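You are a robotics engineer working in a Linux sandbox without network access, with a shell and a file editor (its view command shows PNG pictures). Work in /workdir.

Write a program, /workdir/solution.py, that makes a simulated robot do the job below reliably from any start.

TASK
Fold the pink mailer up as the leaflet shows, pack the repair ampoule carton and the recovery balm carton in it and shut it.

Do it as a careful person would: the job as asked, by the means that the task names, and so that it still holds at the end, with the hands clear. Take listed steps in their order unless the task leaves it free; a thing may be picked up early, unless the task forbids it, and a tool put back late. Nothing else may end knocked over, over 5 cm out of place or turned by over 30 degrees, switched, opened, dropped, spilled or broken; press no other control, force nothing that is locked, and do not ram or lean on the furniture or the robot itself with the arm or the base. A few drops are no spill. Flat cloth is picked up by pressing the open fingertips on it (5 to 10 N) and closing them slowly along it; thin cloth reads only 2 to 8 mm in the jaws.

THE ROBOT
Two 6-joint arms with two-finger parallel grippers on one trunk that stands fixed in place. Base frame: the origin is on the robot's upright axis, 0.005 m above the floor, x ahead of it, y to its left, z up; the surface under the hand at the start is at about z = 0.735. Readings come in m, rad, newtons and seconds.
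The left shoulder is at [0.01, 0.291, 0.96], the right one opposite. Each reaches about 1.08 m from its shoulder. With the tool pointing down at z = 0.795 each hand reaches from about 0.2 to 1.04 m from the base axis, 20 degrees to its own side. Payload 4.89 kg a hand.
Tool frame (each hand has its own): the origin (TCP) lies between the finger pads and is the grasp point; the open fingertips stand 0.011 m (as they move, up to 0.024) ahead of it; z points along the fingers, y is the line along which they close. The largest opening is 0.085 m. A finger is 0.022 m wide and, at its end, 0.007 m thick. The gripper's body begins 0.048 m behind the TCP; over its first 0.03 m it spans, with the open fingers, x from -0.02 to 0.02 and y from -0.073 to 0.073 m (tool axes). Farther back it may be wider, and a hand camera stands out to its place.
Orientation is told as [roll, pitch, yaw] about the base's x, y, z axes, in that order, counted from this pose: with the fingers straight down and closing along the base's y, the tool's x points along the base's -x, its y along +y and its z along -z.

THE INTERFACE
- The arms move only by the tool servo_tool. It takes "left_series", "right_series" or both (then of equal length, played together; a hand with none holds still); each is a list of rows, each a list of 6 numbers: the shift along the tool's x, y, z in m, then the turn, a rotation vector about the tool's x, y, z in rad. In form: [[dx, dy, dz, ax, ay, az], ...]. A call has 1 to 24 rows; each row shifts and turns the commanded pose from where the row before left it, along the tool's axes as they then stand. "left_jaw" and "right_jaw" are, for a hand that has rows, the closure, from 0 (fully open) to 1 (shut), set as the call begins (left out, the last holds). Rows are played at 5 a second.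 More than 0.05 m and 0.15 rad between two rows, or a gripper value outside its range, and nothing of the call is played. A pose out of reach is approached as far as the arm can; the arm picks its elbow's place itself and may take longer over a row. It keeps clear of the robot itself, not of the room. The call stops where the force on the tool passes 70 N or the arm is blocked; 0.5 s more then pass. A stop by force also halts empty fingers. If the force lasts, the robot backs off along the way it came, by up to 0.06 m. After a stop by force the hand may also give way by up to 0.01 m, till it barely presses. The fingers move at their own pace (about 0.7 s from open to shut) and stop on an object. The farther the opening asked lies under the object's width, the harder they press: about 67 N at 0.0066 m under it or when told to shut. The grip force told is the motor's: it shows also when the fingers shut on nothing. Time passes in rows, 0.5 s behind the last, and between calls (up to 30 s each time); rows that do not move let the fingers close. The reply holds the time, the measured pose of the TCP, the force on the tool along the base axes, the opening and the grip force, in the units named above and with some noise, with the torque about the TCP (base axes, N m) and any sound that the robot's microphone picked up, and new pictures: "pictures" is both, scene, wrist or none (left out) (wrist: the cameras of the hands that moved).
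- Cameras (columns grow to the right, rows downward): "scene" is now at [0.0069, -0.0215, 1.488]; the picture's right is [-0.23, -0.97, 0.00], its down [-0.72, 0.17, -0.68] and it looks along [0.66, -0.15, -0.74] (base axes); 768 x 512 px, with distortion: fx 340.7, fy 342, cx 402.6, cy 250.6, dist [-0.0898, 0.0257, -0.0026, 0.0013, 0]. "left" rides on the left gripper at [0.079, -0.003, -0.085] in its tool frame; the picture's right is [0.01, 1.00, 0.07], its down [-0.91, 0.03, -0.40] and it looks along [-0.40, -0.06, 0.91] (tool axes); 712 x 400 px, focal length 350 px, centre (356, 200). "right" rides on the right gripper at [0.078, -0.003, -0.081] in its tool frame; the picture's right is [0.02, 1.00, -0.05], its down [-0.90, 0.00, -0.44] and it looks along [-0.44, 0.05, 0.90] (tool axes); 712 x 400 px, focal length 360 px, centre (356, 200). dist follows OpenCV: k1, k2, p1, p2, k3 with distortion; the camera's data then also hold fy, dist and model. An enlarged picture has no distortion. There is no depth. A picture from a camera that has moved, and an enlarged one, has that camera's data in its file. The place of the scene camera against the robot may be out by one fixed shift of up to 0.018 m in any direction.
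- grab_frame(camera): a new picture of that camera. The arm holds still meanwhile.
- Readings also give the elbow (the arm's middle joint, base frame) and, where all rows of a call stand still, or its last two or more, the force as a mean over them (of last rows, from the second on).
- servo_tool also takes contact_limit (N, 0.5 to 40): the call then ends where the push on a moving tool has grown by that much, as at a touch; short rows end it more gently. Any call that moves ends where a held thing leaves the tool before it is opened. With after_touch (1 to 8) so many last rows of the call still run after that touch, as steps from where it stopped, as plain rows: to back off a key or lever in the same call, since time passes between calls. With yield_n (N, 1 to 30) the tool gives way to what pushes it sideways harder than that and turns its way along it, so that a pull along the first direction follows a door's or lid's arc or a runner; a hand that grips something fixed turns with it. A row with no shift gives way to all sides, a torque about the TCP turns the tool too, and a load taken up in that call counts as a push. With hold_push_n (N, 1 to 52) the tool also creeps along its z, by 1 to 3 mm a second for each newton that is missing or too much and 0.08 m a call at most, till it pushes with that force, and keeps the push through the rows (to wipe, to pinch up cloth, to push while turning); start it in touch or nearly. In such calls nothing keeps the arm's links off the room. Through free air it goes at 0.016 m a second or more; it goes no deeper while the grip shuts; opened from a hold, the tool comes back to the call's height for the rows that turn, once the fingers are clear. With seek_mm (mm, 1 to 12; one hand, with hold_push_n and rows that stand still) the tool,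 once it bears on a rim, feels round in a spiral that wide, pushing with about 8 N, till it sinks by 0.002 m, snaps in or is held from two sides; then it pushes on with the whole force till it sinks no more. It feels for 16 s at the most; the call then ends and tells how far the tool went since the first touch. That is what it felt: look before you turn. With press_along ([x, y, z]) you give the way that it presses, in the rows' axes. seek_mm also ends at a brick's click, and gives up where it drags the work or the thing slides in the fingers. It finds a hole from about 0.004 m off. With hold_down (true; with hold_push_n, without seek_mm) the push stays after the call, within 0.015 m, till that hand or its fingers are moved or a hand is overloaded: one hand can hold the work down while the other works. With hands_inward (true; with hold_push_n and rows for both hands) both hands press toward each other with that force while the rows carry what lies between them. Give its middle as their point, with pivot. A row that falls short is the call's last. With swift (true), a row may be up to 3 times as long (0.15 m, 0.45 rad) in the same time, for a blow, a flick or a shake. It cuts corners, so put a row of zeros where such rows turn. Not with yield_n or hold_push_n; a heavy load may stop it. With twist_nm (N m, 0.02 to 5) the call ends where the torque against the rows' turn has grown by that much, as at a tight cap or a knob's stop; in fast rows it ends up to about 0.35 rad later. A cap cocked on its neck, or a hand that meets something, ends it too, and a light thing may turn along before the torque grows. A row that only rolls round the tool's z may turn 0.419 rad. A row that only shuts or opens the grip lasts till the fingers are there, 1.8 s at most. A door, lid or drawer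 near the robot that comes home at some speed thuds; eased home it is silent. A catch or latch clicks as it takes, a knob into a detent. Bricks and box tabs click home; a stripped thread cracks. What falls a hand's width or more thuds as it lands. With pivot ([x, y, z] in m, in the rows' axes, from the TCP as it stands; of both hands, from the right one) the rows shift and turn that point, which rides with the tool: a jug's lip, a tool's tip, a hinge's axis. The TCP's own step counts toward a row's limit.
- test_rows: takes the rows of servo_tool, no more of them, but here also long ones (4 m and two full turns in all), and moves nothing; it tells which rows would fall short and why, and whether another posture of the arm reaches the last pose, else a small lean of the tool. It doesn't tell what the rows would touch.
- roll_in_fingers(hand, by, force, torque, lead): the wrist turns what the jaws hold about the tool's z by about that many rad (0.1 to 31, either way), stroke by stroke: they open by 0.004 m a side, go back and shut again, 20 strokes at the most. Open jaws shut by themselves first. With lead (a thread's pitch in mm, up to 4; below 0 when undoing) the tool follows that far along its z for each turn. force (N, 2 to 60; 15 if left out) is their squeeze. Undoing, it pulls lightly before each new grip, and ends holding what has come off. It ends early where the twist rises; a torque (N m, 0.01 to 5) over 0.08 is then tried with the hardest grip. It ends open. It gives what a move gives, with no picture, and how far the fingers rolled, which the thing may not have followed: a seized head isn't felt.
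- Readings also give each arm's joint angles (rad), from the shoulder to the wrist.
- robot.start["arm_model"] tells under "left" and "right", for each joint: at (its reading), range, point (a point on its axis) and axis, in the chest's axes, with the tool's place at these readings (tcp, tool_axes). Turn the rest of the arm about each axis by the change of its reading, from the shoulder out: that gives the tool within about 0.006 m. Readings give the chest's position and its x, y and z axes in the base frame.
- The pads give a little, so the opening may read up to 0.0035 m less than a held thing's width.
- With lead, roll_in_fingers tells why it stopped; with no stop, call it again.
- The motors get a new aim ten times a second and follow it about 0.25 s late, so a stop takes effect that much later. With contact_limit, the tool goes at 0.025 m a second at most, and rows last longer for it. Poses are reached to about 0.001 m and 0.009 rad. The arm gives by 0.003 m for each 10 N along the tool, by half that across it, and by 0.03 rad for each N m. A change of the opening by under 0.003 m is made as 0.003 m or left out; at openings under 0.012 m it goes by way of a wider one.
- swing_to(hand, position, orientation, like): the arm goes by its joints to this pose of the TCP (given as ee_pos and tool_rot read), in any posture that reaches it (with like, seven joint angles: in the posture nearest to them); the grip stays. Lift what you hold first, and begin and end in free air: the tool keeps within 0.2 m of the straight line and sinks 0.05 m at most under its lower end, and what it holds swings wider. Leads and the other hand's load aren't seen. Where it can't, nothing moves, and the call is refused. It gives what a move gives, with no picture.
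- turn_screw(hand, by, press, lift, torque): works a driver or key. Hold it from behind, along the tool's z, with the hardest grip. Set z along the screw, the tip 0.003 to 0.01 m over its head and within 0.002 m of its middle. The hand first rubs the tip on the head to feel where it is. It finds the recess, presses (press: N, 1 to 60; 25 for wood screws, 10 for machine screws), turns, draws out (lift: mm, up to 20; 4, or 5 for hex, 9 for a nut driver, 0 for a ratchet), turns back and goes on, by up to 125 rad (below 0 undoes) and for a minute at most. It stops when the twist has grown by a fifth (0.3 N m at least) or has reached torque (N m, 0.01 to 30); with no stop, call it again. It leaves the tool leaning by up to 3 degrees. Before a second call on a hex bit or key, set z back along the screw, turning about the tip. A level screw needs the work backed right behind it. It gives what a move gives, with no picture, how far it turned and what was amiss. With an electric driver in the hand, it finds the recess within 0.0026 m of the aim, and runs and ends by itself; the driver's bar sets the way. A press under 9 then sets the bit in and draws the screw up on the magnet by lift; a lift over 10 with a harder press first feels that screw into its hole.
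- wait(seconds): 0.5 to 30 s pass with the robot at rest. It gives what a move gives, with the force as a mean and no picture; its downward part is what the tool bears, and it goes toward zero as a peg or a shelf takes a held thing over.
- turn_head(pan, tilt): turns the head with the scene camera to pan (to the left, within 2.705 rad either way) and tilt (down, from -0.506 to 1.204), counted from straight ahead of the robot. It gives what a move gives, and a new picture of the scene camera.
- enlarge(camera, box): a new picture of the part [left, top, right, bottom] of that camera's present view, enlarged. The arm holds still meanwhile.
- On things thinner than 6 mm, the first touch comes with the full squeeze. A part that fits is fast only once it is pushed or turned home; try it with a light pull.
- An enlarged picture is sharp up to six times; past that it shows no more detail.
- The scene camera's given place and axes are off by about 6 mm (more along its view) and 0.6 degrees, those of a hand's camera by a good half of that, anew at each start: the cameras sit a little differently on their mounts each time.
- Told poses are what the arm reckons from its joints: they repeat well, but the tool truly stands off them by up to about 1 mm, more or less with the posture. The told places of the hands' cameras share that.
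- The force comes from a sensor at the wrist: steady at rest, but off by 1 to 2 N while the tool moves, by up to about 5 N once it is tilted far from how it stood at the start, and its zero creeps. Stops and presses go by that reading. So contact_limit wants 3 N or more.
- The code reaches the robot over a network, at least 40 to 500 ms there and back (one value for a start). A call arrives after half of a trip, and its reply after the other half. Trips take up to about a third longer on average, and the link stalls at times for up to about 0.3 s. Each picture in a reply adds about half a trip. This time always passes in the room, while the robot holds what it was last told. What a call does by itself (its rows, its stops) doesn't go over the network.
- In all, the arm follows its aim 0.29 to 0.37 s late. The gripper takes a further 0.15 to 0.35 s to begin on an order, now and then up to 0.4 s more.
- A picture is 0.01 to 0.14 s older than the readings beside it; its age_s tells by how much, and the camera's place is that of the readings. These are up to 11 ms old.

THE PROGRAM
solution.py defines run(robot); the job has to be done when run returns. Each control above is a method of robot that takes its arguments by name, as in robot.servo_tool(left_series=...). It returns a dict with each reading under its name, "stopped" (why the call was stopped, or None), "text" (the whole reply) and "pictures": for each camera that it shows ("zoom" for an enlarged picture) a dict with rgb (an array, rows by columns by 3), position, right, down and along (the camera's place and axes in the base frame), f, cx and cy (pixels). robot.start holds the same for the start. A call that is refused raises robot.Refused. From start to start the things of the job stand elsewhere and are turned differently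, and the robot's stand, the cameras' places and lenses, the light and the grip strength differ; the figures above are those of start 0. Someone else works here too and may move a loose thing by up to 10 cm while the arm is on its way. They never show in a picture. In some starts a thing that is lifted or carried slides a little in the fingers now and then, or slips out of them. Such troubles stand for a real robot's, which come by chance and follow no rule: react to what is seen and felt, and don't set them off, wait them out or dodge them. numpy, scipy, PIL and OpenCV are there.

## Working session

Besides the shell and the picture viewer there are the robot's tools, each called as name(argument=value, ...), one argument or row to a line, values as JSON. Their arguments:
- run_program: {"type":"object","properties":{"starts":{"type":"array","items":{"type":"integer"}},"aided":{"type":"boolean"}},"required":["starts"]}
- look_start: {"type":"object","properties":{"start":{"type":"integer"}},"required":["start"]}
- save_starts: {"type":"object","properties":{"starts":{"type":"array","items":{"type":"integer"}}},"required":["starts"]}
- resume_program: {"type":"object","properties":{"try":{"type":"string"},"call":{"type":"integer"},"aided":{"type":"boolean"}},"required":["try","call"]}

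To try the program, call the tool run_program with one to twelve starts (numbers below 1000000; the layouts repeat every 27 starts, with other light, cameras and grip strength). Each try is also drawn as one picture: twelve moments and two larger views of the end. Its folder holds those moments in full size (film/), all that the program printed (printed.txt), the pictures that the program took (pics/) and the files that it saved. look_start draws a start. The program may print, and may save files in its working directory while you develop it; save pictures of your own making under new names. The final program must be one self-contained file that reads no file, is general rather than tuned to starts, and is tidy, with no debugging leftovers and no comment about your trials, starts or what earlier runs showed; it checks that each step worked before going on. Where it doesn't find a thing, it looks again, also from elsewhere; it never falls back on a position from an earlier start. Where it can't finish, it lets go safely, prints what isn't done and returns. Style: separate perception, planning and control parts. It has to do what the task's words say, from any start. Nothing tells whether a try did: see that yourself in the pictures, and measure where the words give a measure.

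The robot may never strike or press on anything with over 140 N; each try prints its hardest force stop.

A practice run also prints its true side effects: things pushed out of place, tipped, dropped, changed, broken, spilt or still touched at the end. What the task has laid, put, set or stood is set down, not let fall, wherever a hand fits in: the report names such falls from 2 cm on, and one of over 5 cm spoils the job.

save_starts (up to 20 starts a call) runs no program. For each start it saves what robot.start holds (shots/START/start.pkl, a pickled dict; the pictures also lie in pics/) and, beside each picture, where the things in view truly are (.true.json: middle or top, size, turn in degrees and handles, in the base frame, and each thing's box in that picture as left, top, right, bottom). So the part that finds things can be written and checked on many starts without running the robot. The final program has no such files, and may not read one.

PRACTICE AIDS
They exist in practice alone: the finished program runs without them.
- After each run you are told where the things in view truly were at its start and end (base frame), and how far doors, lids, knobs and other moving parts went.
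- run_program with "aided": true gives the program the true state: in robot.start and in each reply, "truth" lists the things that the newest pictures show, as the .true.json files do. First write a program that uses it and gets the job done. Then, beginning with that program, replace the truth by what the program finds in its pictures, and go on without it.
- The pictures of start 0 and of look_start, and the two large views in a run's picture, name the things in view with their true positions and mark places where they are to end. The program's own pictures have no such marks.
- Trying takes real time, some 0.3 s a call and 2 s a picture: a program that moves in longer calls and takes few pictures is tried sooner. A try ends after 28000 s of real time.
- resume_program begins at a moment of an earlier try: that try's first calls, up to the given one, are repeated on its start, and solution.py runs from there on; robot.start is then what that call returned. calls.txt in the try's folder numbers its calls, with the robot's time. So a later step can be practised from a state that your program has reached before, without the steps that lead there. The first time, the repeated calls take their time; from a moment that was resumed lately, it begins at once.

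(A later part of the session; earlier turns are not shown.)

```bash
cd /workdir/dev; cat src/e_job.py
```

```text
class Job:
    """The leaflet's steps. Each checks its result and raises Failure if it has to be done again."""

    def __init__(self, robot):
        self.arms = Arms(robot)
        self.eyes = Eyes(robot)
        self.frame = None       # of the mailer
        self.edge = None        # of the table
        self.place = None       # where the blank is to be folded
        self.swivel = 0         # by which the mailer is to be turned once it is held
        self.folds = {}         # the creases' angles, as last seen or as expected
        self.holder = None      # the hand that has the front wall
        self.locked = set()     # the sides whose tabs are in the floor
        self.way_back = {}      # for a hand with a carton, the path that puts it back
        self.berths = {}        # the side of the box in which each packed carton lies
        self.tuck = TUCK_FOLD   # how far the tuck flap is folded on its way in

    def steps(self):
        yield "find the mailer", self.survey
        yield "raise the back wall", self.raise_back_wall
        yield "raise the front wall", self.raise_front_wall
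        for side in (RIGHT, LEFT):
            yield f"fold in the {HAND[side]} ears", partial(self.fold_ears, side)
        for side in SIDES:
            yield f"raise the {HAND[side]} outer wall", partial(self.raise_outer_wall, side)
        for side in SIDES:
            yield f"lock the {HAND[side]} inner wall", partial(self.lock_inner_wall, side)
        for name in CARTONS:
            yield f"pack the {name}", partial(self.pack, name)
        yield "fold the tuck flap", self.fold_tuck
        for side in SIDES:
            yield f"fold the lid's {HAND[side]} wing", partial(self.fold_wing, side)
        yield "shut the lid", self.shut_lid

    # --- Moves and looks that all steps share

    def go(self, paths, jaws=None, **options):
        placed = {side: self.frame @ for_hand(side, np.array(path)) for side, path in paths.items()}
        return self.arms.move(placed, jaws, **options)

    def park(self, *sides):
        paths = {}
        for side in sides or SIDES:
            raised = for_hand(side, inverse(self.frame) @ self.arms.aim[side])
            raised[2, 3] = max(raised[2, 3], 140)
            paths[side] = [raised, PARKED]
        self.go(paths)
        self.arms.shed_drift(paths)

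    def look(self, *creases):
        """Find the mailer again, and how far these creases are folded."""
        for margin in (50, 200):
            corners = corners_at(self.frame, self.folds)
            view = self.eyes.zoom(np.vstack([corners + margin * way for way in (U, -U, V, -V)]))
            fit = find_mailer(view, self.frame, self.folds, creases)
            if fit:
                self.frame, self.folds = fit.frame, fit.folds
                return
        raise Failure("the mailer is not to be seen as expected")

    def look_after_trouble(self):
        """Walls that are not locked yet may have sprung back."""
        self.look(*(() if self.locked else ("front", "back")))

    def expect(self, crease, least):
        if self.folds.get(crease, 0) < least:
            raise Failure(f"the {crease} crease stands at {self.folds.get(crease, 0):.0f} degrees")

    def pinch(self, side, name):
        self.arms.set_jaws({side: SHUT})
        if not 1.5 < self.arms.opening(side) < 6:
            raise Failure(f"the fingers missed the {name}")

    def hold(self, side):
        """Have this hand hold the front wall upright, taking it over from the other if need be."""
        if self.holder == side and self.arms.opening(side) > 1.5:
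            return
        if self.holder and self.arms.opening(self.holder) < 1.5:
            raise Failure("the front wall slipped from the fingers")
        angle = 90 if self.holder or self.locked else min(self.folds.get("front", 0), FRONT_WALL_REST)
        near = on_front_wall(angle) @ BACKED_OFF
        self.go({side: [shift(z=np.interp(angle, (0, 90), (90, 40))) @ near, near]}, {side: WALL_GAP})
        if not self.go({side: on_front_wall(angle)}, step=5, contact_limit=12):
            raise Failure("the fingers did not get round the front wall")
        self.pinch(side, "front wall")
        self.let_go()
        self.holder = side
        if angle < 89 and not self.go({side: arc(on_front_wall, angle, 90, step=3)}, contact_limit=35):
            raise Failure("the front wall does not come upright")
        self.folds["front"] = 90

    def let_go(self):
        side, self.holder = self.holder, None
        if side:
            self.arms.set_jaws({side: WALL_GAP})
            self.arms.move({side: self.arms.aim[side] @ BACKED_OFF}, step=25)
            self.park(side)

    def carry(self, frame):
        """Slide the held mailer to another place."""
        self.arms.move({self.holder: frame @ inverse(self.frame) @ self.arms.aim[self.holder]}, step=10)
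        self.frame = frame

    def withdraw(self):
        """Put back what is carried, let go of the mailer and take the hands away."""
        if self.holder and not self.locked:
            self.folds["front"] = FRONT_WALL_REST
        way_back, self.way_back, self.holder = self.way_back, {}, None
        for side, path in way_back.items():
            if self.arms.squeeze(side) > 5:
                self.arms.move({side: path[:-1]}, step=25)
                self.arms.move({side: path[-1]}, step=5, contact_limit=4)
        self.arms.set_jaws({side: min(OPEN, self.arms.opening(side) + 16) for side in SIDES})
        if self.frame is not None:
            self.park()

    # --- Finding things

    def survey(self):
        """Find the blank, feel the table's height, line up the cameras on the blank and choose where to work."""
        for pan in (None, 0.0, 0.5, -0.5):
            if pan is not None:
                self.eyes.turn_head(pan, 0.8)
            self.frame = find_blank(self.eyes.grab("scene"))
            if self.frame is not None:
                break
        else:
            raise Failure("no pink blank is in sight")

        self.go(both([on_side_flap(120), on_side_flap(30)]), both(SHUT))
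        for side in SIDES:
            if self.go({side: on_side_flap(-30)}, step=5, contact_limit=4):
                raise Failure("the table was not felt under the blank")
        self.frame[2, 3] = np.mean([apply(self.arms.pose(side), HEEL)[2] for side in SIDES]) - 2 * SKIN - 0.5
        self.arms.lift(SIDES, 80)

        views, facing = [], shift(*self.frame[:3, 3]) @ turn(Z, -90)
        for pose in (OVERVIEW, SIDE_VIEW, PARKED):
            self.arms.move({side: facing @ for_hand(side, pose) for side in SIDES}, both(OPEN))
            if pose is not PARKED:
                views += [self.eyes.grab(camera) for camera in HAND.values()]
        views.append(self.eyes.zoom(corners_at(self.frame, {})))
        fit = line_up_cameras(views, self.frame)
        if not fit:
            raise Failure("the cameras disagree about the blank")
        self.frame, self.eyes.mounts = fit.frame, fit.mounts
        self.edge = find_table_edge(views[2:4], self.frame)
        if self.edge is None:
            raise Failure("the table's front edge is not in sight")

        views = self.hand_views()
        cartons = [self.spot_carton(name, views) or self.seek_carton(name) for name in CARTONS]
        self.place, self.swivel = work_place(self.edge, [carton.frame[:3, 3] for carton in cartons])

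    def spot_carton(self, name, views):
        """The carton as the nearest of these cameras sees it, or None."""
        sights = [(view, find_carton(view, self.frame @ shift(y=100), CARTONS[name])) for view in views]
        sights = [(np.linalg.norm(eye_in(view, carton.frame)), carton) for view, carton in sights if carton]
        return min(sights, key=lambda sight: sight[0])[1] if sights else None

    def seek_carton(self, name):
        for lookout in LOOKOUTS:
            self.go(both(lookout), both(OPEN))
            carton = self.spot_carton(name, self.hand_views())
            if carton:
                return carton
        raise Failure(f"the {name} is not in sight")

    def hand_views(self):
        return [self.eyes.grab(camera) for camera in HAND.values()]

    # --- Walls

    def slide_to_edge(self):
        for _ in range(4):
            way = inverse(self.frame) @ self.place
            (along, across), yaw = way[:2, 3], heading(way[:, 0])
            if abs(along) < 15 and abs(across) < 4 and abs(yaw) < 1.5:
                return
            ends = {side: pushing_end(side, way) for side in SIDES}
            self.go({side: [by_notch(end, 60), by_notch(end, 20)] for side, end in ends.items()}, both(SHUT))
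            # A fingertip that does not bear on the table may climb onto the card, but a front notch overhangs.
            self.go({side: by_notch(end, 4 if end == BACK else 0.3) for side, end in ends.items()}, step=4)
            self.arms.press_down([side for side in SIDES if ends[side] == BACK], 5)
            places = np.array([self.frame @ shift(part * along, part * across) @ turn(Z, part * yaw)
                               for part in np.linspace(0, 1, 8)])
            self.arms.move({side: places @ into_notch(side, end) @ inverse(self.frame) @ self.arms.aim[side]
                            for side, end in ends.items()}, step=8)
            self.arms.lift(SIDES, 30, step=15)
            self.frame = self.place
            self.park()
            self.look()
        raise Failure("the blank does not stay at the table's edge")

    def raise_back_wall(self):
        """Tip the blank over the table's edge, reach under its lid and fold it up from there."""
        if self.folds.get("back", 0) < 45:
            self.slide_to_edge()
            lifter = self.nearer_hand()
            presser = -lifter
            beside = shift(67) @ under_tuck(7)
            self.go({presser: [on_overhang(110), on_overhang(30)],
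                     lifter: [shift(z=90) @ beside, shift(z=30) @ beside]}, both(SHUT))
            self.go({presser: [on_overhang(6), on_overhang(-10)], lifter: beside}, step=5)
            self.go({lifter: under_tuck(7)}, step=14)
            self.go({presser: on_overhang(5)}, step=3)
            self.go({presser: [on_overhang(30), on_floor(30)]})
            self.go({presser: on_floor(7)}, step=8)
            self.arms.press_down([presser], 28)
            self.frame = self.frame @ shift(y=-3)
            self.go({lifter: arc(under_tuck, 7, 138, 66, 138, 66, 138, 60)})
            self.go({lifter: [shift(72) @ under_tuck(60), shift(190) @ under_tuck(60)],
                     presser: [on_floor(15), shift(0, -30) @ on_floor(40)]})
            self.folds["back"] = 65
            self.park()
            self.look("back")
        self.expect("back", 45)

    def nearer_hand(self):
        return min(SIDES, key=lambda side: stretch(side, self.frame @ for_hand(side, under_tuck(7))))

    def raise_front_wall(self):
        """Push the overhanging wall up from below, then take hold of it and fold it past upright."""
        presser = self.nearer_hand()
        lifter = -presser
        if self.folds.get("front", 0) < 35:
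            start = 8 if self.folds.get("front", 0) > 20 else -24
            below = under_front_wall(start)
            if start < 0 and apply(inverse(self.edge), self.frame[:3, 3])[1] > EDGE_DISTANCE + 8:
                self.slide_to_edge()
            self.go({presser: [shift(100, 0, 0) @ on_floor_from_side(110), on_floor_from_side(30)]}, {presser: SHUT})
            self.go({presser: on_floor_from_side(7)}, step=8)
            self.arms.press_down([presser], 38)
            self.go({lifter: [shift(0, -28, 100) @ below, shift(0, -28) @ below, below]}, {lifter: SHUT})
            self.go({lifter: [*arc(under_front_wall, start, 105, 40), shift(0, -50, 10) @ under_front_wall(40)]})
            self.go({presser: [on_floor_from_side(30), shift(100) @ on_floor_from_side(110)]})
            self.folds["front"] = 50
            self.park()
            self.look("front")
            self.expect("front", 35)
        self.hold(lifter)
        self.go({lifter: arc(on_front_wall, 90, 120, 90)})
        self.carry(self.frame @ shift(y=12) @ turn(Z, self.swivel))
        self.swivel = 0
        self.look("front")
        self.expect("front", 70)

    def fold_ears(self, side):
        self.hold(-side)
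        for ear in (partial(behind_ear, BACK, self.folds["back"]), partial(behind_ear, FRONT, 90)):
            self.go({side: [shift(40, 0, 70) @ ear(-25, 75), shift(z=35) @ ear(-25, 75), ear(-35)]}, {side: SHUT})
            self.go({side: [*arc(ear, -35, *[164, 165, 75] * 3, step=13), shift(70, 0, 15) @ ear(75)]})
        ears = [f"{HAND[side]} {end} ear" for end in ("front", "back")]
        self.folds.update(dict.fromkeys(ears, 82))
        self.park(side)
        self.look("back", *ears)
        for name in ears:
            self.expect(name, 40)

    def raise_outer_wall(self, side):
        """Tilt the mailer until the side flap leaves the table, shovel under it and lift it."""
        holder, name = -side, HAND[side] + " outer"
        self.hold(holder)
        held = for_hand(holder, inverse(self.frame) @ self.arms.aim[holder])
        foot, tilt = (92, 8.5) if self.folds.get(HAND[holder] + " outer", 0) > 20 else (222, 6)

        def tilted(angle):
            return turn(V, angle, (foot, 0, 0)) @ held

        def leaning(angle):
            return turn(U, angle, (0, -HALF_DEPTH, SKIN)) @ held

        self.go({side: [scoop(250, 110), scoop(245, 40)]}, {side: OPEN})
        self.go({holder: arc(tilted, 0, tilt, step=1.5), side: scoop(235, 10)})
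        self.go({side: scoop(203, 10)}, step=12)
        self.go({holder: arc(tilted, tilt, 0, step=1.5) + arc(leaning, 0, 25)})
        self.go({side: arc(under_side_flap, 5, 100)})
        self.go({side: [*arc(under_side_flap, 100, 30, step=10), shift(110) @ under_side_flap(30)]})
        self.go({holder: arc(leaning, 25, 0)})
        self.folds[name] = 40
        self.park(side)
        self.look(name, "back")
        self.expect(name, 12)

    def roll_inner_wall(self, side):
        if HAND[side] + " inner" in self.folds:
            start = round_rolled_wall(20)
            self.go({side: [shift(50, 0, 100) @ start, shift(45) @ start]}, {side: ROLL_GAP})
            path = [start, *arc(round_rolled_wall, 20, 90), astride_side_wall(ROLL_GAP, 54, 0)]
        else:
            lifting = partial(under_side_flap, radius=107, blade=UPPER_NAIL)
            start = lifting(7)
            approach = [shift(45, 0, 100) @ start, shift(40) @ start, start]
            self.go({side: approach + arc(lifting, 7, 85, 62)}, {side: SHUT})
            self.arms.set_jaws({side: ROLL_GAP})
            path = arc(over_wall_top, -10, 110, step=10)
        self.go({side: [*path, shift(8) @ astride_side_wall(ROLL_GAP, 48, 0)]}, step=7)
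        self.folds.update({HAND[side] + " top": 50, HAND[side] + " inner": 62})

    def seat_tabs(self, side):
        """Squeeze the walls together, no harder than needed, and drag the inner one down till it clicks."""
        for gap, height, lean in PINCHES:
            self.go({side: astride_side_wall(gap, height, lean)}, {side: gap}, step=4, rest=1)
        for tighter in (4.9, *[SHUT] * 8):
            gap = self.arms.opening(side)
            if gap < SQUEEZED or self.arms.clicks:
                break
            self.go({side: rocking(gap)}, {side: tighter})
        for _ in range(5):
            if self.arms.clicks or self.arms.force(side)[2] > 30:
                break
            self.arms.lift([side], -6, step=2, rest=1)
        self.go({side: astride_side_wall(gap, 16, 0)}, step=6)
        self.arms.set_jaws({side: 26})
        self.go({side: on_wall_top(95)})
        self.arms.set_jaws({side: SHUT})
        self.go({side: on_wall_top(68)})
        self.go({side: on_wall_top(42)}, step=2, contact_limit=15 if self.arms.clicks else 40)
        self.go({side: on_wall_top(110)})

    def lock_inner_wall(self, side):
        """Roll the inner wall over the ears and press its tabs into the floor's slots."""
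        other, outer = -side, HAND[side] + " outer"
        ears = partial(on_ears, self.folds[HAND[other] + " back ear"])
        if other in self.locked:
            self.hold(other)
        else:
            self.hold(side)
            back = np.clip(self.folds["back"], 35, 80)
            self.go({other: [ears(back, 150), ears(back, 74)]}, {other: EARS_GAP})
            self.go({other: [ears(back), *arc(ears, back, 90), shift(z=-3) @ ears(90)]}, step=3)
            self.let_go()

        self.arms.clicks = 0
        for _ in range(3):
            if not self.arms.clicks:
                self.roll_inner_wall(side)
                self.seat_tabs(side)
        if not self.holder:
            self.go({other: shift(0, -10, 60) @ ears(90)}, step=10)
        self.let_go()
        if self.arms.clicks:
            self.locked.add(side)
            parts = ("outer", "top", "inner", "front ear", "back ear")
            self.folds.update(dict.fromkeys(["front", "back", *(f"{HAND[side]} {part}" for part in parts)], 89))
        self.park()
        self.look(outer)
        if self.folds[outer] < 75 or not self.arms.clicks:
            self.locked.discard(side)
            raise Failure("the tabs did not click into the floor")

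    # --- Cartons

    def is_packed(self, name):
        view = self.eyes.zoom(corners_at(self.frame, self.folds))
        return shows_inside(view, self.frame, CARTONS[name])

    def look_closely(self, side, name, carton):
        """A near view that shows the carton whole, and the carton as seen in it."""
        for slant in SLANTS:
            self.arms.move({side: carton.frame @ carton_view(side, carton, slant)}, {side: OPEN})
            view = self.eyes.grab(HAND[side])
            seen = find_carton(view, carton.frame, CARTONS[name], NEARBY)
            if seen and is_whole(seen):
                return view, seen
            carton = seen or carton
        raise Failure(f"the {name} is not to be seen where it was")

    def pick_up(self, name):
        carton = self.seek_carton(name)
        side = RIGHT if apply(inverse(self.frame), carton.frame[:3, 3])[0] > 0 else LEFT
        self.park(-side)
        for sighting in range(5):
            before = carton
            view, carton = self.look_closely(side, name, before)
            if coincide(carton, before):
                carton = measure_across(view, carton, CARTONS[name])
                grip = carton.frame @ carton_grip(side, carton)
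                self.arms.move({side: shift(z=24) @ grip}, {side: carton.width + 24}, step=30)
                if sighting > 2 or has_stayed(carton, view, self.eyes.grab(HAND[side])):
                    break
        else:
            raise Failure(f"the {name} does not stay under the hand")
        if not self.arms.move({side: grip}, step=5, contact_limit=6):
            raise Failure(f"the fingers did not get round the {name}")
        if not self.arms.grip_gently(side, carton.width):
            raise Failure(f"the fingers closed beside the {name}")
        return side, carton

    def pack(self, name):
        """Lay the carton in crosswise, lining the box up by a light push on its lid."""
        if name in self.berths and self.is_packed(name):
            return
        hand, carton = self.pick_up(name)
        taken = [side for other, side in self.berths.items() if other != name]
        side = self.berths[name] = -taken[0] if taken else hand
        grip = carton_grip(hand, carton)

        def over_berth(push, height):
            return self.frame @ berth(side, carton, push, height) @ grip

        beside = [self.frame @ shift(hand * 230, -25, height) @ grip for height in (12, 85)]
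        lifting = [shift(z=height) @ carton.frame @ grip for height in (0, 12)]
        route = [*lifting, *beside, over_berth(-25, 85), over_berth(-8, 74)]
        self.way_back = {hand: route[::-1]}
        self.arms.move({hand: route}, step=30, carrying=True)
        for push in (1, -1.5, 4, 8):
            self.arms.move({hand: [over_berth(4, 72), over_berth(push, 72)]}, step=5, carrying=True)
            snug = max(push, 3)
            lowering = [over_berth(push, 55), over_berth(snug, 40), over_berth(snug, 1)]
            self.arms.move({hand: lowering}, step=5, carrying=True, contact_limit=4)
            if self.arms.pose(hand)[2, 3] < over_berth(0, 18)[2, 3]:
                break
        else:
            raise Failure(f"the {name} did not go down to the box's floor")
        self.way_back = {}
        self.arms.set_jaws({hand: self.arms.opening(hand) + 6})
        self.arms.move({hand: [over_berth(snug, 25), over_berth(0, 80)]}, step=20)
        self.park()
        self.look()
        if not self.is_packed(name):
            raise Failure(f"the {name} is not to be seen in the box")

    # --- Lid

    def fold_tuck(self):
        """One hand keeps the lid upright while the other folds its tuck flap."""
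        side = self.nearer_hand()
        self.go({side: on_lid_side(85), -side: [shift(150, -20) @ on_tuck(-25), shift(110) @ on_tuck(-25)]},
                {side: WALL_GAP, -side: SHUT})
        self.go({side: on_lid_side()}, step=15)
        self.pinch(side, "lid")
        self.go({-side: [on_tuck(-25), *arc(on_tuck, -25, 105, 106, 35, step=12), shift(200, 0, 10) @ on_tuck(35)]})
        self.arms.set_jaws({side: WALL_GAP})
        self.go({side: on_lid_side(85)})
        self.folds["tuck"] = TUCK_REST
        self.park()
        self.look("tuck")
        self.expect("tuck", 30)

    def fold_wing(self, side):
        """Fold the wing flat onto the lid twice, so that it springs back no farther than square."""
        name, start = HAND[side] + " wing", behind_wing(-25)
        self.hold(-side)
        self.go({side: [shift(90, -40, 30) @ start, shift(70) @ start, start]}, {side: WING_GAP})
        for angle in (-25, 60):
            self.go({side: arc(behind_wing, angle, 140, step=12)})
            self.go({side: astride_lid(30)}, {side: 30}, step=8)
            self.go({side: astride_lid(WING_PINCH)}, {side: WING_PINCH}, step=5, rest=3)
            self.arms.set_jaws({side: WING_GAP})
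            self.go({side: arc(behind_wing, 135, 60, step=13)})
        self.go({side: shift(90, 0, 30) @ behind_wing(60)})
        self.folds[name] = 95
        self.park(side)
        self.look(name)
        self.expect(name, 65)

    def lead_tuck_in(self, side, lid):
        """Take the lid and its tuck flap between the fingers and turn them down as one."""
        def turned(start, end):
            return [astride_tuck(angle, angle, self.tuck) for angle in (start, *sweep(start, end, 3))]

        self.go({side: arc(partial(over_tuck, lid), 20, self.tuck - 4)})
        self.go({side: turned(lid, lid)}, {side: TUCK_PINCH})
        self.go({side: turned(lid, 45)})
        reached = 66 if self.go({side: turned(45, TUCK_LED)}, contact_limit=8) else 52
        self.go({side: arc(partial(astride_tuck, reached), reached - 6, 0, step=5)})
        if sticks_out(self.eyes.grab(HAND[side]), self.frame) or reached < TUCKED:
            self.tuck += 4
            self.go({side: arc(astride_tuck, reached, 30, step=3)})
            self.release_lid(side)
            raise Failure("the tuck flap did not pass the front wall")

    def release_lid(self, side):
        self.arms.lift([side], 30, step=2)
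        self.go({side: shift(z=140) @ astride_tuck(90), -side: [behind_box(15), shift(70) @ behind_box(15)]})
        self.park()

    def press_lid(self, force):
        """Whether the lid goes all the way down under that force, with the other hand backing the box."""
        side, lid = self.nearer_hand(), self.folds["lid"]
        above = shift(z=25) @ over_tuck(lid, 20) if lid < TUCKED else astride_tuck(50)
        self.folds = with_lid_at(self.folds, 90)
        self.go({side: [shift(150, 0, 30) @ above, shift(z=20) @ above, above],
                 -side: [shift(130, 0, 60) @ behind_box(15), shift(70) @ behind_box(15), behind_box(12)]},
                {side: TUCK_GAP, -side: SHUT})
        self.go({-side: behind_box(-1.5)}, step=4)
        if lid < TUCKED:
            self.lead_tuck_in(side, lid)
        self.go({side: astride_tuck(66)}, {side: TUCK_PINCH}, step=7, rest=1)
        missed = self.go({side: arc(astride_tuck, 66, 111, step=3)}, contact_limit=force)
        short = self.arms.pose(side)[2, 3] - (self.frame @ astride_tuck(90))[2, 3]
        self.release_lid(side)
        if missed:
            raise Failure("the fingers missed the lid")
        self.look()
        return short < 4

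    def settle_cartons(self):
        """Tip the box back between two fingers, so that the cartons slide out from under the tuck flap."""
        self.go(both([shift(z=80) @ beside_box(25), beside_box(12)]), both(SHUT))
        self.go(both([beside_box(-3.5), *arc(partial(beside_box, -3.5), 0, 32, 0), beside_box(8)]), step=4)
        self.park()
        self.look()

    def look_at_lid(self):
        side = self.nearer_hand()
        self.go({side: LID_VIEW}, {side: OPEN})
        overlay = Overlay(self.eyes.grab(HAND[side]), self.frame)
        self.folds = overlay.best_lid(self.frame, self.folds)
        self.park(side)
        if overlay.agreement(self.frame, self.folds) < 0.8:
            raise Failure("the box is not to be seen from the side")

    def shut_lid(self):
        if self.holder:
            self.carry(clear_of_edge(self.frame, self.edge))
            self.let_go()
            self.look()
        self.look_at_lid()
        if not self.press_lid(10):
            self.settle_cartons()
            self.look_at_lid()
            self.press_lid(30)
        self.look_at_lid()
        self.expect("lid", 84)


def run(robot):
    job = Job(robot)
    steps = list(job.steps())
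    for index, (name, step) in enumerate(steps):
        for attempt in range(5):
            try:
                if attempt and index:
                    job.look_after_trouble()
                step()
                break
            except (Failure, robot.Refused) as trouble:
                print(f"Trouble trying to {name}: {trouble}")
                with suppress(Failure, robot.Refused):
                    job.withdraw()
        else:
            print("Not done: " + "; ".join(name for name, _ in steps[index:]))
            return
    print("The mailer is folded, packed and shut.")
```

```bash
cd /workdir/dev; cat sm.sh lg.sh rp.py gp.py; ls /workdir /workdir/runs 2>/dev/null | tail -30
```

```text
#!/bin/bash
for r in /workdir/runs/$1*; do echo == $r; grep -E "LOOK|TROUB|!" $r/log.txt | grep -v -E "survey:13|pack:.*changed" | cut -c1-150; done
#!/bin/bash
# lg.sh run_startS from [to]
d=/workdir/runs/$1; [ -d $d ] || d=$(ls -d $d* | head -1)
awk -v a=${2:-0} -v b=${3:-9999} '$1>=a && $1<=b' $d/log.txt | grep -v -E "press_down:(2|4) " | cut -c1-150
import glob
def rep(old,new,n=1):
    hits=[p for p in glob.glob('/workdir/dev/src/*.py') if old in open(p).read()]
    assert len(hits)==1 or (n==0 and hits),(len(hits),old)
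    for p in hits:
        s=open(p).read(); assert n==0 or s.count(old)==n,(s.count(old),old); open(p,'w').write(s.replace(old,new))
# gap of packed cartons to the back wall over time
from ld import *
import sys,os,types
src=open('dv2.py').read(); exec(src[src.index('class _Spy'):src.index('    def state')])
for run in [r for p in sys.argv[1:] for r in sorted(glob.glob(f'/workdir/runs/{p}*'))]:
    T=load(os.path.basename(run)); L={int(l.split()[0]):l.split()[1] for l in open(run+'/log.txt') if ':' in l.split()[1]}
    out=''
    for n in CARTONS:
        G=[];ln=0
        for i,(nm,k,r) in enumerate(T):
            if isinstance(r,str): continue
            seen={t['name']:t for t in r.get('truth') or []}
            if n not in seen or 'pink mailer' not in seen: continue
            F=_Spy.true_frame(types.SimpleNamespace(seen=seen)); c=seen[n]; p=apply(inverse(F),1000*np.array(c['centre']))
            ln=ln or 1000*max(c['size'])
            if abs(p[0])<80 and p[2]<25: G.append((L.get(i,'')[:4],52.5-p[1]-ln/2,wrap(c['yaw']-heading(F[:,0]),180)))
        if G: out+=f' | len {ln:.0f} gap '+' '.join(f'{g[1]:.1f}' for g in G[:3])+f' .. {np.mean([g[1] for g in G[3:8]]):.1f} .. {np.mean([g[1] for g in G[-6:]]):.1f} skew {np.mean([g[2] for g in G[-6:]]):.1f}'
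    if out: print(run[14:17]+run[-3:],out)
067_start37
067_start38
067_start57
068_start35
068_start38
068_start55
068_start57
068_start61
068_start64
069_start12
069_start13
069_start14
069_start15
069_start16
070_start15
071_start15
072_start35
073_start15
073_start39
073_start40
073_start41
073_start43
073_start56
073_start58
073_start59
074_start17
074_start18
074_start19
074_start20
074_start21
```

```bash
cd /workdir/dev; cat src/b_perception.py
```

```text
# ============================================================================
# Perception
# ============================================================================

class View:
    """A picture with its camera, in mm."""

    def __init__(self, picture, camera):
        self.camera = camera
        self.rgb = np.asarray(picture["rgb"], np.float32)
        self.told = shift(*1000 * np.array(picture["position"]))
        axes = np.column_stack([picture[axis] for axis in ("right", "down", "along")])
        self.told[:3, :3] = Rotation.from_matrix(axes).as_matrix()
        self.pose = self.told
        self.focal = np.array([picture["f"], picture.get("fy", picture["f"])])
        self.centre = np.array([picture["cx"], picture["cy"]]) - 0.5
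        self.lens = picture.get("dist", (0, 0, 0, 0, 0))

    def mount(self, error):
        """Correct the told pose by a shift and a turn in the camera's own axes."""
        self.pose = self.told @ shift(*error[:3]) @ turn(error[3:], 1)
        return self

    def project(self, points):
        local = apply(inverse(self.pose), points)
        x, y = np.moveaxis(local[..., :2] / np.maximum(local[..., 2:], 1), -1, 0)
        k1, k2, p1, p2, k3 = self.lens
        r2 = x * x + y * y
        gain = 1 + k1 * r2 + k2 * r2 ** 2 + k3 * r2 ** 3
        bent = (x * gain + 2 * p1 * x * y + p2 * (r2 + 2 * x * x),
                y * gain + p1 * (r2 + 2 * y * y) + 2 * p2 * x * y)
        return np.stack(bent, -1) * self.focal + self.centre

    def sample(self, points):
        """The colours at a grid of points; black outside the picture."""
        return cv2.remap(self.rgb, self.project(points).astype(np.float32), None, cv2.INTER_LINEAR)


def grid(frame, half_u, half_v, step):
    """Points on a frame's ground plane, in rows along u."""
    u, v = np.meshgrid(np.arange(-half_u, half_u + 1, step), np.arange(-half_v, half_v + 1, step))
    return apply(frame, np.dstack([u, v, 0 * u]))


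def table_white(view, frame):
    """The colour of the bare table round a frame, which shows the light's cast."""
    colours = view.sample(grid(frame @ shift(y=120), 450, 240, 10)).reshape(-1, 3)
    colours = colours[colours.min(1) > 70]
    if len(colours) < 20:
        return np.full(3, 200.0)
    ratio = colours[:, 0] / colours[:, 1]
    return np.median(colours[ratio < np.percentile(ratio, 20) + 0.06], axis=0)


def pinkness(view, frame):
    """Per pixel: about 0 on anything grey, 1 or more on the mailer."""
    white = table_white(view, frame)
    return (view.rgb[..., 0] - view.rgb[..., 1] * white[0] / white[1]) / 45


def fill(polygons, shape):
    mask = np.zeros(shape, np.uint8)
    for polygon in polygons:
        cv2.fillPoly(mask, [np.round(np.clip(polygon, -9999, 9999) * 16).astype(np.int32)], 1, shift=4)
    return mask


def pick(image, pixels):
    return cv2.remap(image, np.float32(pixels), None, cv2.INTER_LINEAR, borderMode=cv2.BORDER_REPLICATE)


def eye_in(view, frame):
    return apply(inverse(frame), view.pose[:3, 3])


class Overlay:
    """Compares the mailer's outline with the pink in a view, both thrown onto the table."""

    STEP = 4.0

    def __init__(self, view, frame, half=560):
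        self.view, self.frame, self.half = view, frame, half
        points = grid(frame, half, half, self.STEP)
        pink = np.float32(np.clip(pinkness(view, frame), 0, 1))
        hidden = view.sample(points).max(-1) < 45
        self.votes = np.float32(np.where(hidden, 0, 2 * pick(pink, view.project(points)) - 1))
        # A cut edge in front of other panels shows as a thin line without pink.
        self.scale = view.focal[0] / np.linalg.norm(eye_in(view, frame))
        seams = cv2.morphologyEx(pink, cv2.MORPH_BLACKHAT, np.ones((2 * int(3 * self.scale) + 1,) * 2))
        self.seams = np.maximum(seams - 0.15, 0)

    def shape(self, frame, folds):
        eye = eye_in(self.view, self.frame)
        outlines = [apply(inverse(self.frame) @ frame, face) for face in faces(folds, eye_in(self.view, frame))]
        thrown = [eye[:2] + (face - eye)[:, :2] * eye[2] / np.maximum(eye[2] - face[:, 2:], 20)
                  for face in outlines]
        return fill([(face + self.half) / self.STEP for face in thrown], self.votes.shape)

    def best_frame(self, frame, folds, yaws):
        found = []
        for yaw in yaws:
            shape = self.shape(frame @ turn(Z, yaw), folds)
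            left, top, width, height = cv2.boundingRect(shape)
            stamp = np.float32(shape[top:top + height, left:left + width])
            _, score, _, place = cv2.minMaxLoc(cv2.matchTemplate(self.votes, stamp, cv2.TM_CCORR))
            way = self.frame[:3, :2] @ (np.subtract(place, (left, top)) * self.STEP)
            found.append((score - 0.5 * abs(yaw), shift(*way) @ frame @ turn(Z, yaw)))
        return max(found, key=lambda item: item[0])[1]

    def match(self, frame, folds):
        edges = [np.int32(16 * self.view.project(apply(frame, face))) for face in faces(folds)]
        lines = cv2.polylines(np.zeros_like(self.seams), edges, True, 1, int(3 * self.scale + 1), shift=4)
        return (self.shape(frame, folds) * self.votes).sum() + 0.5 * (lines * self.seams).sum() / self.scale ** 2

    def best_fold(self, frame, folds, name):
        def score(angle):
            return self.match(frame, {**folds, name: angle}) - 0.3 * abs(angle - expected)

        expected = folds.get(name, 0)
        return max(np.arange(-9, np.clip(expected + 28, 76, 121), 3), key=score)

    def best_lid(self, frame, folds):
        states = [with_lid_at(folds, lid) for lid in range(0, 91, 2)]
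        return max(states, key=lambda state: self.match(frame, state) + state["lid"])

    def agreement(self, frame, folds):
        """The share of the outline's inside that is pink, of what can be seen of it."""
        votes = self.votes[self.shape(frame, folds) > 0]
        return (votes > 0).sum() / max((votes != 0).sum(), len(votes) / 2)


def edge_weights(spacing=5.0):
    """Matrices that make points along all panel edges, and their directions, from the corners."""
    corners = np.eye(sum(len(panel.outline) for panel in PANELS.values()))
    points, directions, first = [], [], 0
    for panel in PANELS.values():
        count = len(panel.outline)
        for here, there in zip(range(count), np.roll(range(count), -1)):
            length = np.linalg.norm(panel.outline[there] - panel.outline[here])
            along = (corners[first + there] - corners[first + here]) / length
            for distance in np.arange(3, length - 2, spacing):
                points.append(corners[first + here] + distance * along)
                directions.append(along)
        first += count
    return np.array(points), np.array(directions)


EDGE_POINTS, EDGE_DIRECTIONS = edge_weights()


def edge_marks(view, pink, frame, folds, reach):
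    """Pair points of the expected outline with the nearest end of the pink, within reach mm."""
    eye = eye_in(view, frame)
    scale = view.focal[0] / np.linalg.norm(eye)
    corners = corners_at(frame, folds, eye)
    pixels = view.project(EDGE_POINTS @ corners)
    normals = (view.project((EDGE_POINTS + EDGE_DIRECTIONS) @ corners) - pixels) @ [[0, 1], [-1, 0]]
    normals /= np.linalg.norm(normals, axis=1, keepdims=True) + 1e-9
    shape = fill([view.project(apply(frame, face)) for face in faces(folds, eye)], pink.shape)
    aside = normals * max(4 * scale, 2)
    behind, ahead = pick(np.float32(shape), [pixels - aside, pixels + aside]).round()
    normals *= (behind - ahead)[:, None]
    offsets = np.linspace(-1.5, 1.5, 61) * max(reach * scale, 4)
    profiles = pick(np.clip(pink, 0, 1 if reach > 4 else 3), pixels[:, None] + offsets[:, None] * normals[:, None])
    drops = -ndimage.gaussian_filter1d(profiles, 4, order=1)[:, 10:-10] * 10
    peak = drops.argmax(1)
    good = np.flatnonzero((drops.max(1) > 0.25) & (peak > 0) & (peak < 40))
    # Where several edges lie along one stretch of the outline, the outermost one counts.
    good = good[np.argsort(peak[good])]
    stretches = (pixels + offsets[10 + peak, None] * normals) // (5 * scale)
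    good = good[np.unique(stretches[good], axis=0, return_index=True)[1]]
    found = view.project(EDGE_POINTS @ corners_at(frame, folds)) + offsets[10 + peak, None] * normals
    return EDGE_POINTS[good], found[good], normals[good] / scale


MOUNT_SPREAD = {"scene": [10.0] * 3 + [0.6] * 3, "left": [3.0] * 3 + [0.35] * 3, "right": [3.0] * 3 + [0.35] * 3}

Fit = namedtuple("Fit", "frame folds mounts misfit")


def fit_outline(views, frame, folds, loose=(), rough_mounts=None):
    """Settle the mailer's place and its loose creases, or the cameras' mounts, on the seen edges."""
    cameras = rough_mounts or {}
    spread = np.concatenate([[50, 50, 20] + [3] * len(loose), *(MOUNT_SPREAD[name] for name in cameras)])
    pinks = [np.float32(pinkness(view, frame)) for view in views]

    def unpack(guess):
        guess = guess * spread
        mounts = dict(zip(cameras, guess[3 + len(loose):].reshape(-1, 6)))
        for view in views if cameras else ():
            view.mount(mounts[view.camera])
        bent = {name: folds.get(name, 0) + more for name, more in zip(loose, guess[3:])}
        return frame @ shift(*guess[:2]) @ turn(Z, guess[2]), {**folds, **bent}, mounts

    def gaps(guess):
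        corners = corners_at(*unpack(guess)[:2])
        return np.concatenate([((view.project(weights @ corners) - found) * normals).sum(1)
                               for view, (weights, found, normals) in zip(views, marks)])

    def residuals(guess):
        gap = gaps(guess)
        return np.r_[gap / np.hypot(1, 3 * gap / reach), guess]

    guess = np.concatenate([np.zeros(3 + len(loose)), *cameras.values()]) / spread
    for reach in (24, 16, 10, 6, 4) if cameras else (12, 7, 4):
        place, angles, _ = unpack(guess)
        marks = [edge_marks(view, pink, place, angles, reach) for view, pink in zip(views, pinks)]
        guess = least_squares(residuals, guess, max_nfev=15, ftol=1e-4).x
    left = np.abs(gaps(guess))
    return Fit(*unpack(guess), np.median(left) if len(left) > 30 * len(views) else np.inf)


def find_blank(view):
    """The rough place of the flat blank anywhere in front of the robot, or None."""
    ahead = shift(750, 0, 738) @ turn(Z, -90)
    overlay = Overlay(view, ahead, half=720)
    frame = overlay.best_frame(ahead, {}, range(-90, 91, 3))
    return frame if overlay.agreement(frame, {}) > 0.8 else None


def line_up_cameras(views, frame):
    """The fit of the flat blank and of the cameras' mounts, starting from the first view; or None."""
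    places = [Overlay(view.mount(np.zeros(6)), frame).best_frame(frame, {}, range(-30, 31, 2)) for view in views]
    mounts = {view.camera: np.r_[(places[0] - place)[:3, 3] @ view.told[:3, :3], 0, 0, 0]
              for view, place in zip(views, places)}
    fit = fit_outline(views, places[0], {}, rough_mounts=mounts)
    agreement = np.mean([Overlay(view, fit.frame).agreement(fit.frame, {}) for view in views])
    return fit if fit.misfit < 0.8 and agreement > 0.88 else None


def find_mailer(view, frame, folds, creases):
    """The fit of the partly folded mailer near its last place, with these creases sought anew; or None."""
    overlay = Overlay(view, frame)
    if folds.get("lid", 0) > 15:
        states = [with_lid_at(folds, lid) for lid in (5, 35, 70, 90)]
    else:
        states = [dict(folds)] + [{**folds, wall: 0} for wall in ("front", "back") if wall in creases]
    frame, folds = max(((overlay.best_frame(frame, state, range(-40, 41, 4)), state) for state in states),
                       key=lambda found: overlay.match(*found))
    for yaws in (range(-4, 5, 2), None):
        for name in creases:
            folds[name] = overlay.best_fold(frame, folds, name)
        frame = overlay.best_frame(frame, folds, yaws) if yaws else frame
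    springy = [name for name in ("left outer", "right outer", "back") if 15 < folds.get(name, 0) < 80]
    if folds.get("back", 0) > 15:
        springy += ["lid", "tuck", "left wing", "right wing"]
    fit = fit_outline([view], frame, folds, sorted({*creases, *springy}))
    return fit if fit.misfit < 2.5 and overlay.agreement(fit.frame, fit.folds) > 0.6 else None


def find_table_edge(views, frame):
    """The frame on the table's front edge nearest to frame, its v into the table; or None."""
    depth, found = 280, []
    for yaw in np.arange(-125, -55, 0.5):
        across = shift(*frame[:3, 3]) @ turn(Z, yaw) @ shift(y=-depth / 2)
        points = grid(across, 300, depth / 2, 1)[:, ::10]
        light = np.hstack([view.sample(points).mean(-1) for view in views])
        rises = np.clip(light[2:] - light[:-2], 0, 60) * (np.roll(light, 4, axis=0)[1:-1] > 0)
        strength = rises.mean(1)
        found.append((strength.max(), across @ shift(y=strength.argmax() + 1 - depth / 2)))
    strength, edge = max(found, key=lambda item: item[0])
    return edge if strength > 8 else None


def purple(red, green, blue):
    return np.minimum(red, blue) - 1.05 * green - 1.5 * np.maximum(red - blue, 0)


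def light_green(red, green, blue):
    return np.minimum(green - np.maximum(red, blue), red - 0.65 * green)


CARTONS = {"repair ampoule carton": purple, "recovery balm carton": light_green}
CARTON_HEIGHT = 19.0
NEARBY, WHOLE_TABLE = (170, 170), (700, 450)

Carton = namedtuple("Carton", "frame width length")


def tint_at(view, frame, points, colour):
    return colour(*np.moveaxis(view.sample(points) / table_white(view, frame), -1, 0))


def find_carton(view, frame, colour, half=WHOLE_TABLE):
    """The largest patch of a carton's colour round a frame, as a box with its length along v; or None."""
    step = 0.5 if half == NEARBY else 2.0
    points = grid(frame @ shift(z=CARTON_HEIGHT), *half, step)
    tint = cv2.GaussianBlur(tint_at(view, frame, points, colour), (0, 0), 1 / step)
    broad = cv2.blur(np.clip(tint, -0.05, 0.2), (int(30 / step),) * 2)
    if broad.max() < 0.025:
        return None
    mask = np.uint8(tint > 0.55 * broad.max())
    mask = cv2.morphologyEx(mask, cv2.MORPH_OPEN, np.ones((int(3 / step),) * 2))
    bridge = cv2.getStructuringElement(cv2.MORPH_ELLIPSE, (int(16 / step) + 1,) * 2)
    labels = ndimage.label(cv2.dilate(mask, bridge))[0]
    patch = points[(labels == labels.flat[broad.argmax()]) & (mask > 0)]
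    if len(patch) * step ** 2 < 500:
        return None
    _, sides, yaw = cv2.minAreaRect(np.float32(patch[:, :2]))
    yaw = wrap(yaw + 90 * (sides[0] > sides[1]) + 90, 180) - 90
    below = shift(*view.pose[:2, 3], frame[2, 3]) @ turn(Z, yaw)
    local = apply(inverse(below), patch)[:, :2]
    low, high = local.min(0), local.max(0)
    # A side that faces the camera is seen down to its foot on the table.
    foot = 1 / (1 - CARTON_HEIGHT / eye_in(view, frame)[2])
    low, high = np.where(low > 0, low * foot, low), np.where(high < 0, high * foot, high)
    width, length = high - low
    if not (14 < width < 62 and 55 < length < 120):
        return None
    return Carton(below @ shift(*(low + high) / 2), width, length)


def measure_across(view, carton, colour):
    """The carton with its sides put where its colour ends most sharply, as seen from right above."""
    step, half = 0.2, carton.width / 2 + 6
    rim = int(9 / step)
    points = grid(carton.frame @ shift(z=CARTON_HEIGHT), half, 0.35 * carton.length, step)
    rise = ndimage.gaussian_filter1d(tint_at(view, carton.frame, points, colour).mean(0), 4, order=1)
    across = step * np.arange(len(rise)) - half
    left, right = across[:rim][rise[:rim].argmax()], across[-rim:][rise[-rim:].argmin()]
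    return Carton(carton.frame @ shift((left + right) / 2), right - left, carton.length)


def is_whole(carton):
    return 32 < carton.width < 55 and 77 < carton.length < 106


def coincide(carton, other):
    first, second = (apply(sight.frame, [-30 * V, 30 * V]) for sight in (carton, other))
    return np.abs(first - second).max() < 12


def has_stayed(carton, before, now, reach=25):
    """Whether two views show the print on the carton's near half in one place; glare may hide the rest."""
    def pattern(view, margin):
        near = carton.frame @ shift(0, -carton.length / 4, CARTON_HEIGHT)
        light = view.sample(grid(near, carton.width // 2 + 5 + margin, carton.length // 4 + margin, 1)).mean(-1)
        return cv2.blur(light, (3, 3)) - cv2.blur(light, (9, 9))

    scores = cv2.matchTemplate(pattern(now, reach), pattern(before, 0), cv2.TM_CCOEFF_NORMED)
    _, likeness, _, (across, along) = cv2.minMaxLoc(scores)
    return likeness > 0.3 and abs(across - reach) <= 4 and abs(along - reach) <= 8


def shows_inside(view, frame, colour):
    """Whether a carton's colour is seen on the box's floor."""
    points = grid(frame @ shift(z=CARTON_HEIGHT), 80, 50, 2)
    return (cv2.blur(tint_at(view, frame, points, colour), (3, 3)) > 0.03).sum() > 100


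def sticks_out(view, frame):
    """Whether, seen from above, the tuck flap shows in front of the box."""
    pixels = view.project(grid(frame @ shift(0, -72, 85), 50, 4, 2))
    return (pick(np.float32(pinkness(view, frame)), pixels) > 0.5).mean() > 0.25


class Eyes:
    """Takes pictures and applies what is known of the cameras' mounts."""

    def __init__(self, robot):
        self.robot = robot
        self.mounts = {name: np.zeros(6) for name in MOUNT_SPREAD}
        self.scene = View(robot.start["pictures"]["scene"], "scene")

    def grab(self, camera):
        picture = self.robot.grab_frame(camera=camera)["pictures"][camera]
        return View(picture, camera).mount(self.mounts[camera])

    def turn_head(self, pan, tilt):
        self.scene = View(self.robot.turn_head(pan=pan, tilt=tilt)["pictures"]["scene"], "scene")

    def zoom(self, points):
        """An enlarged picture of the scene camera that takes in these points."""
        pixels = self.scene.mount(self.mounts["scene"]).project(points)
        whole = np.array(self.scene.rgb.shape[1::-1])
        half = whole / 2 * np.clip(((np.ptp(pixels, axis=0) + 24) / whole).max(), 1 / 6, 0.9)
        middle = np.clip((pixels.min(0) + pixels.max(0)) / 2, half, whole - half)
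        box = [int(edge) for edge in (*middle - half, *middle + half)]
        picture = self.robot.enlarge(camera="scene", box=box)["pictures"]["zoom"]
        return View(picture, "scene").mount(self.mounts["scene"])
```

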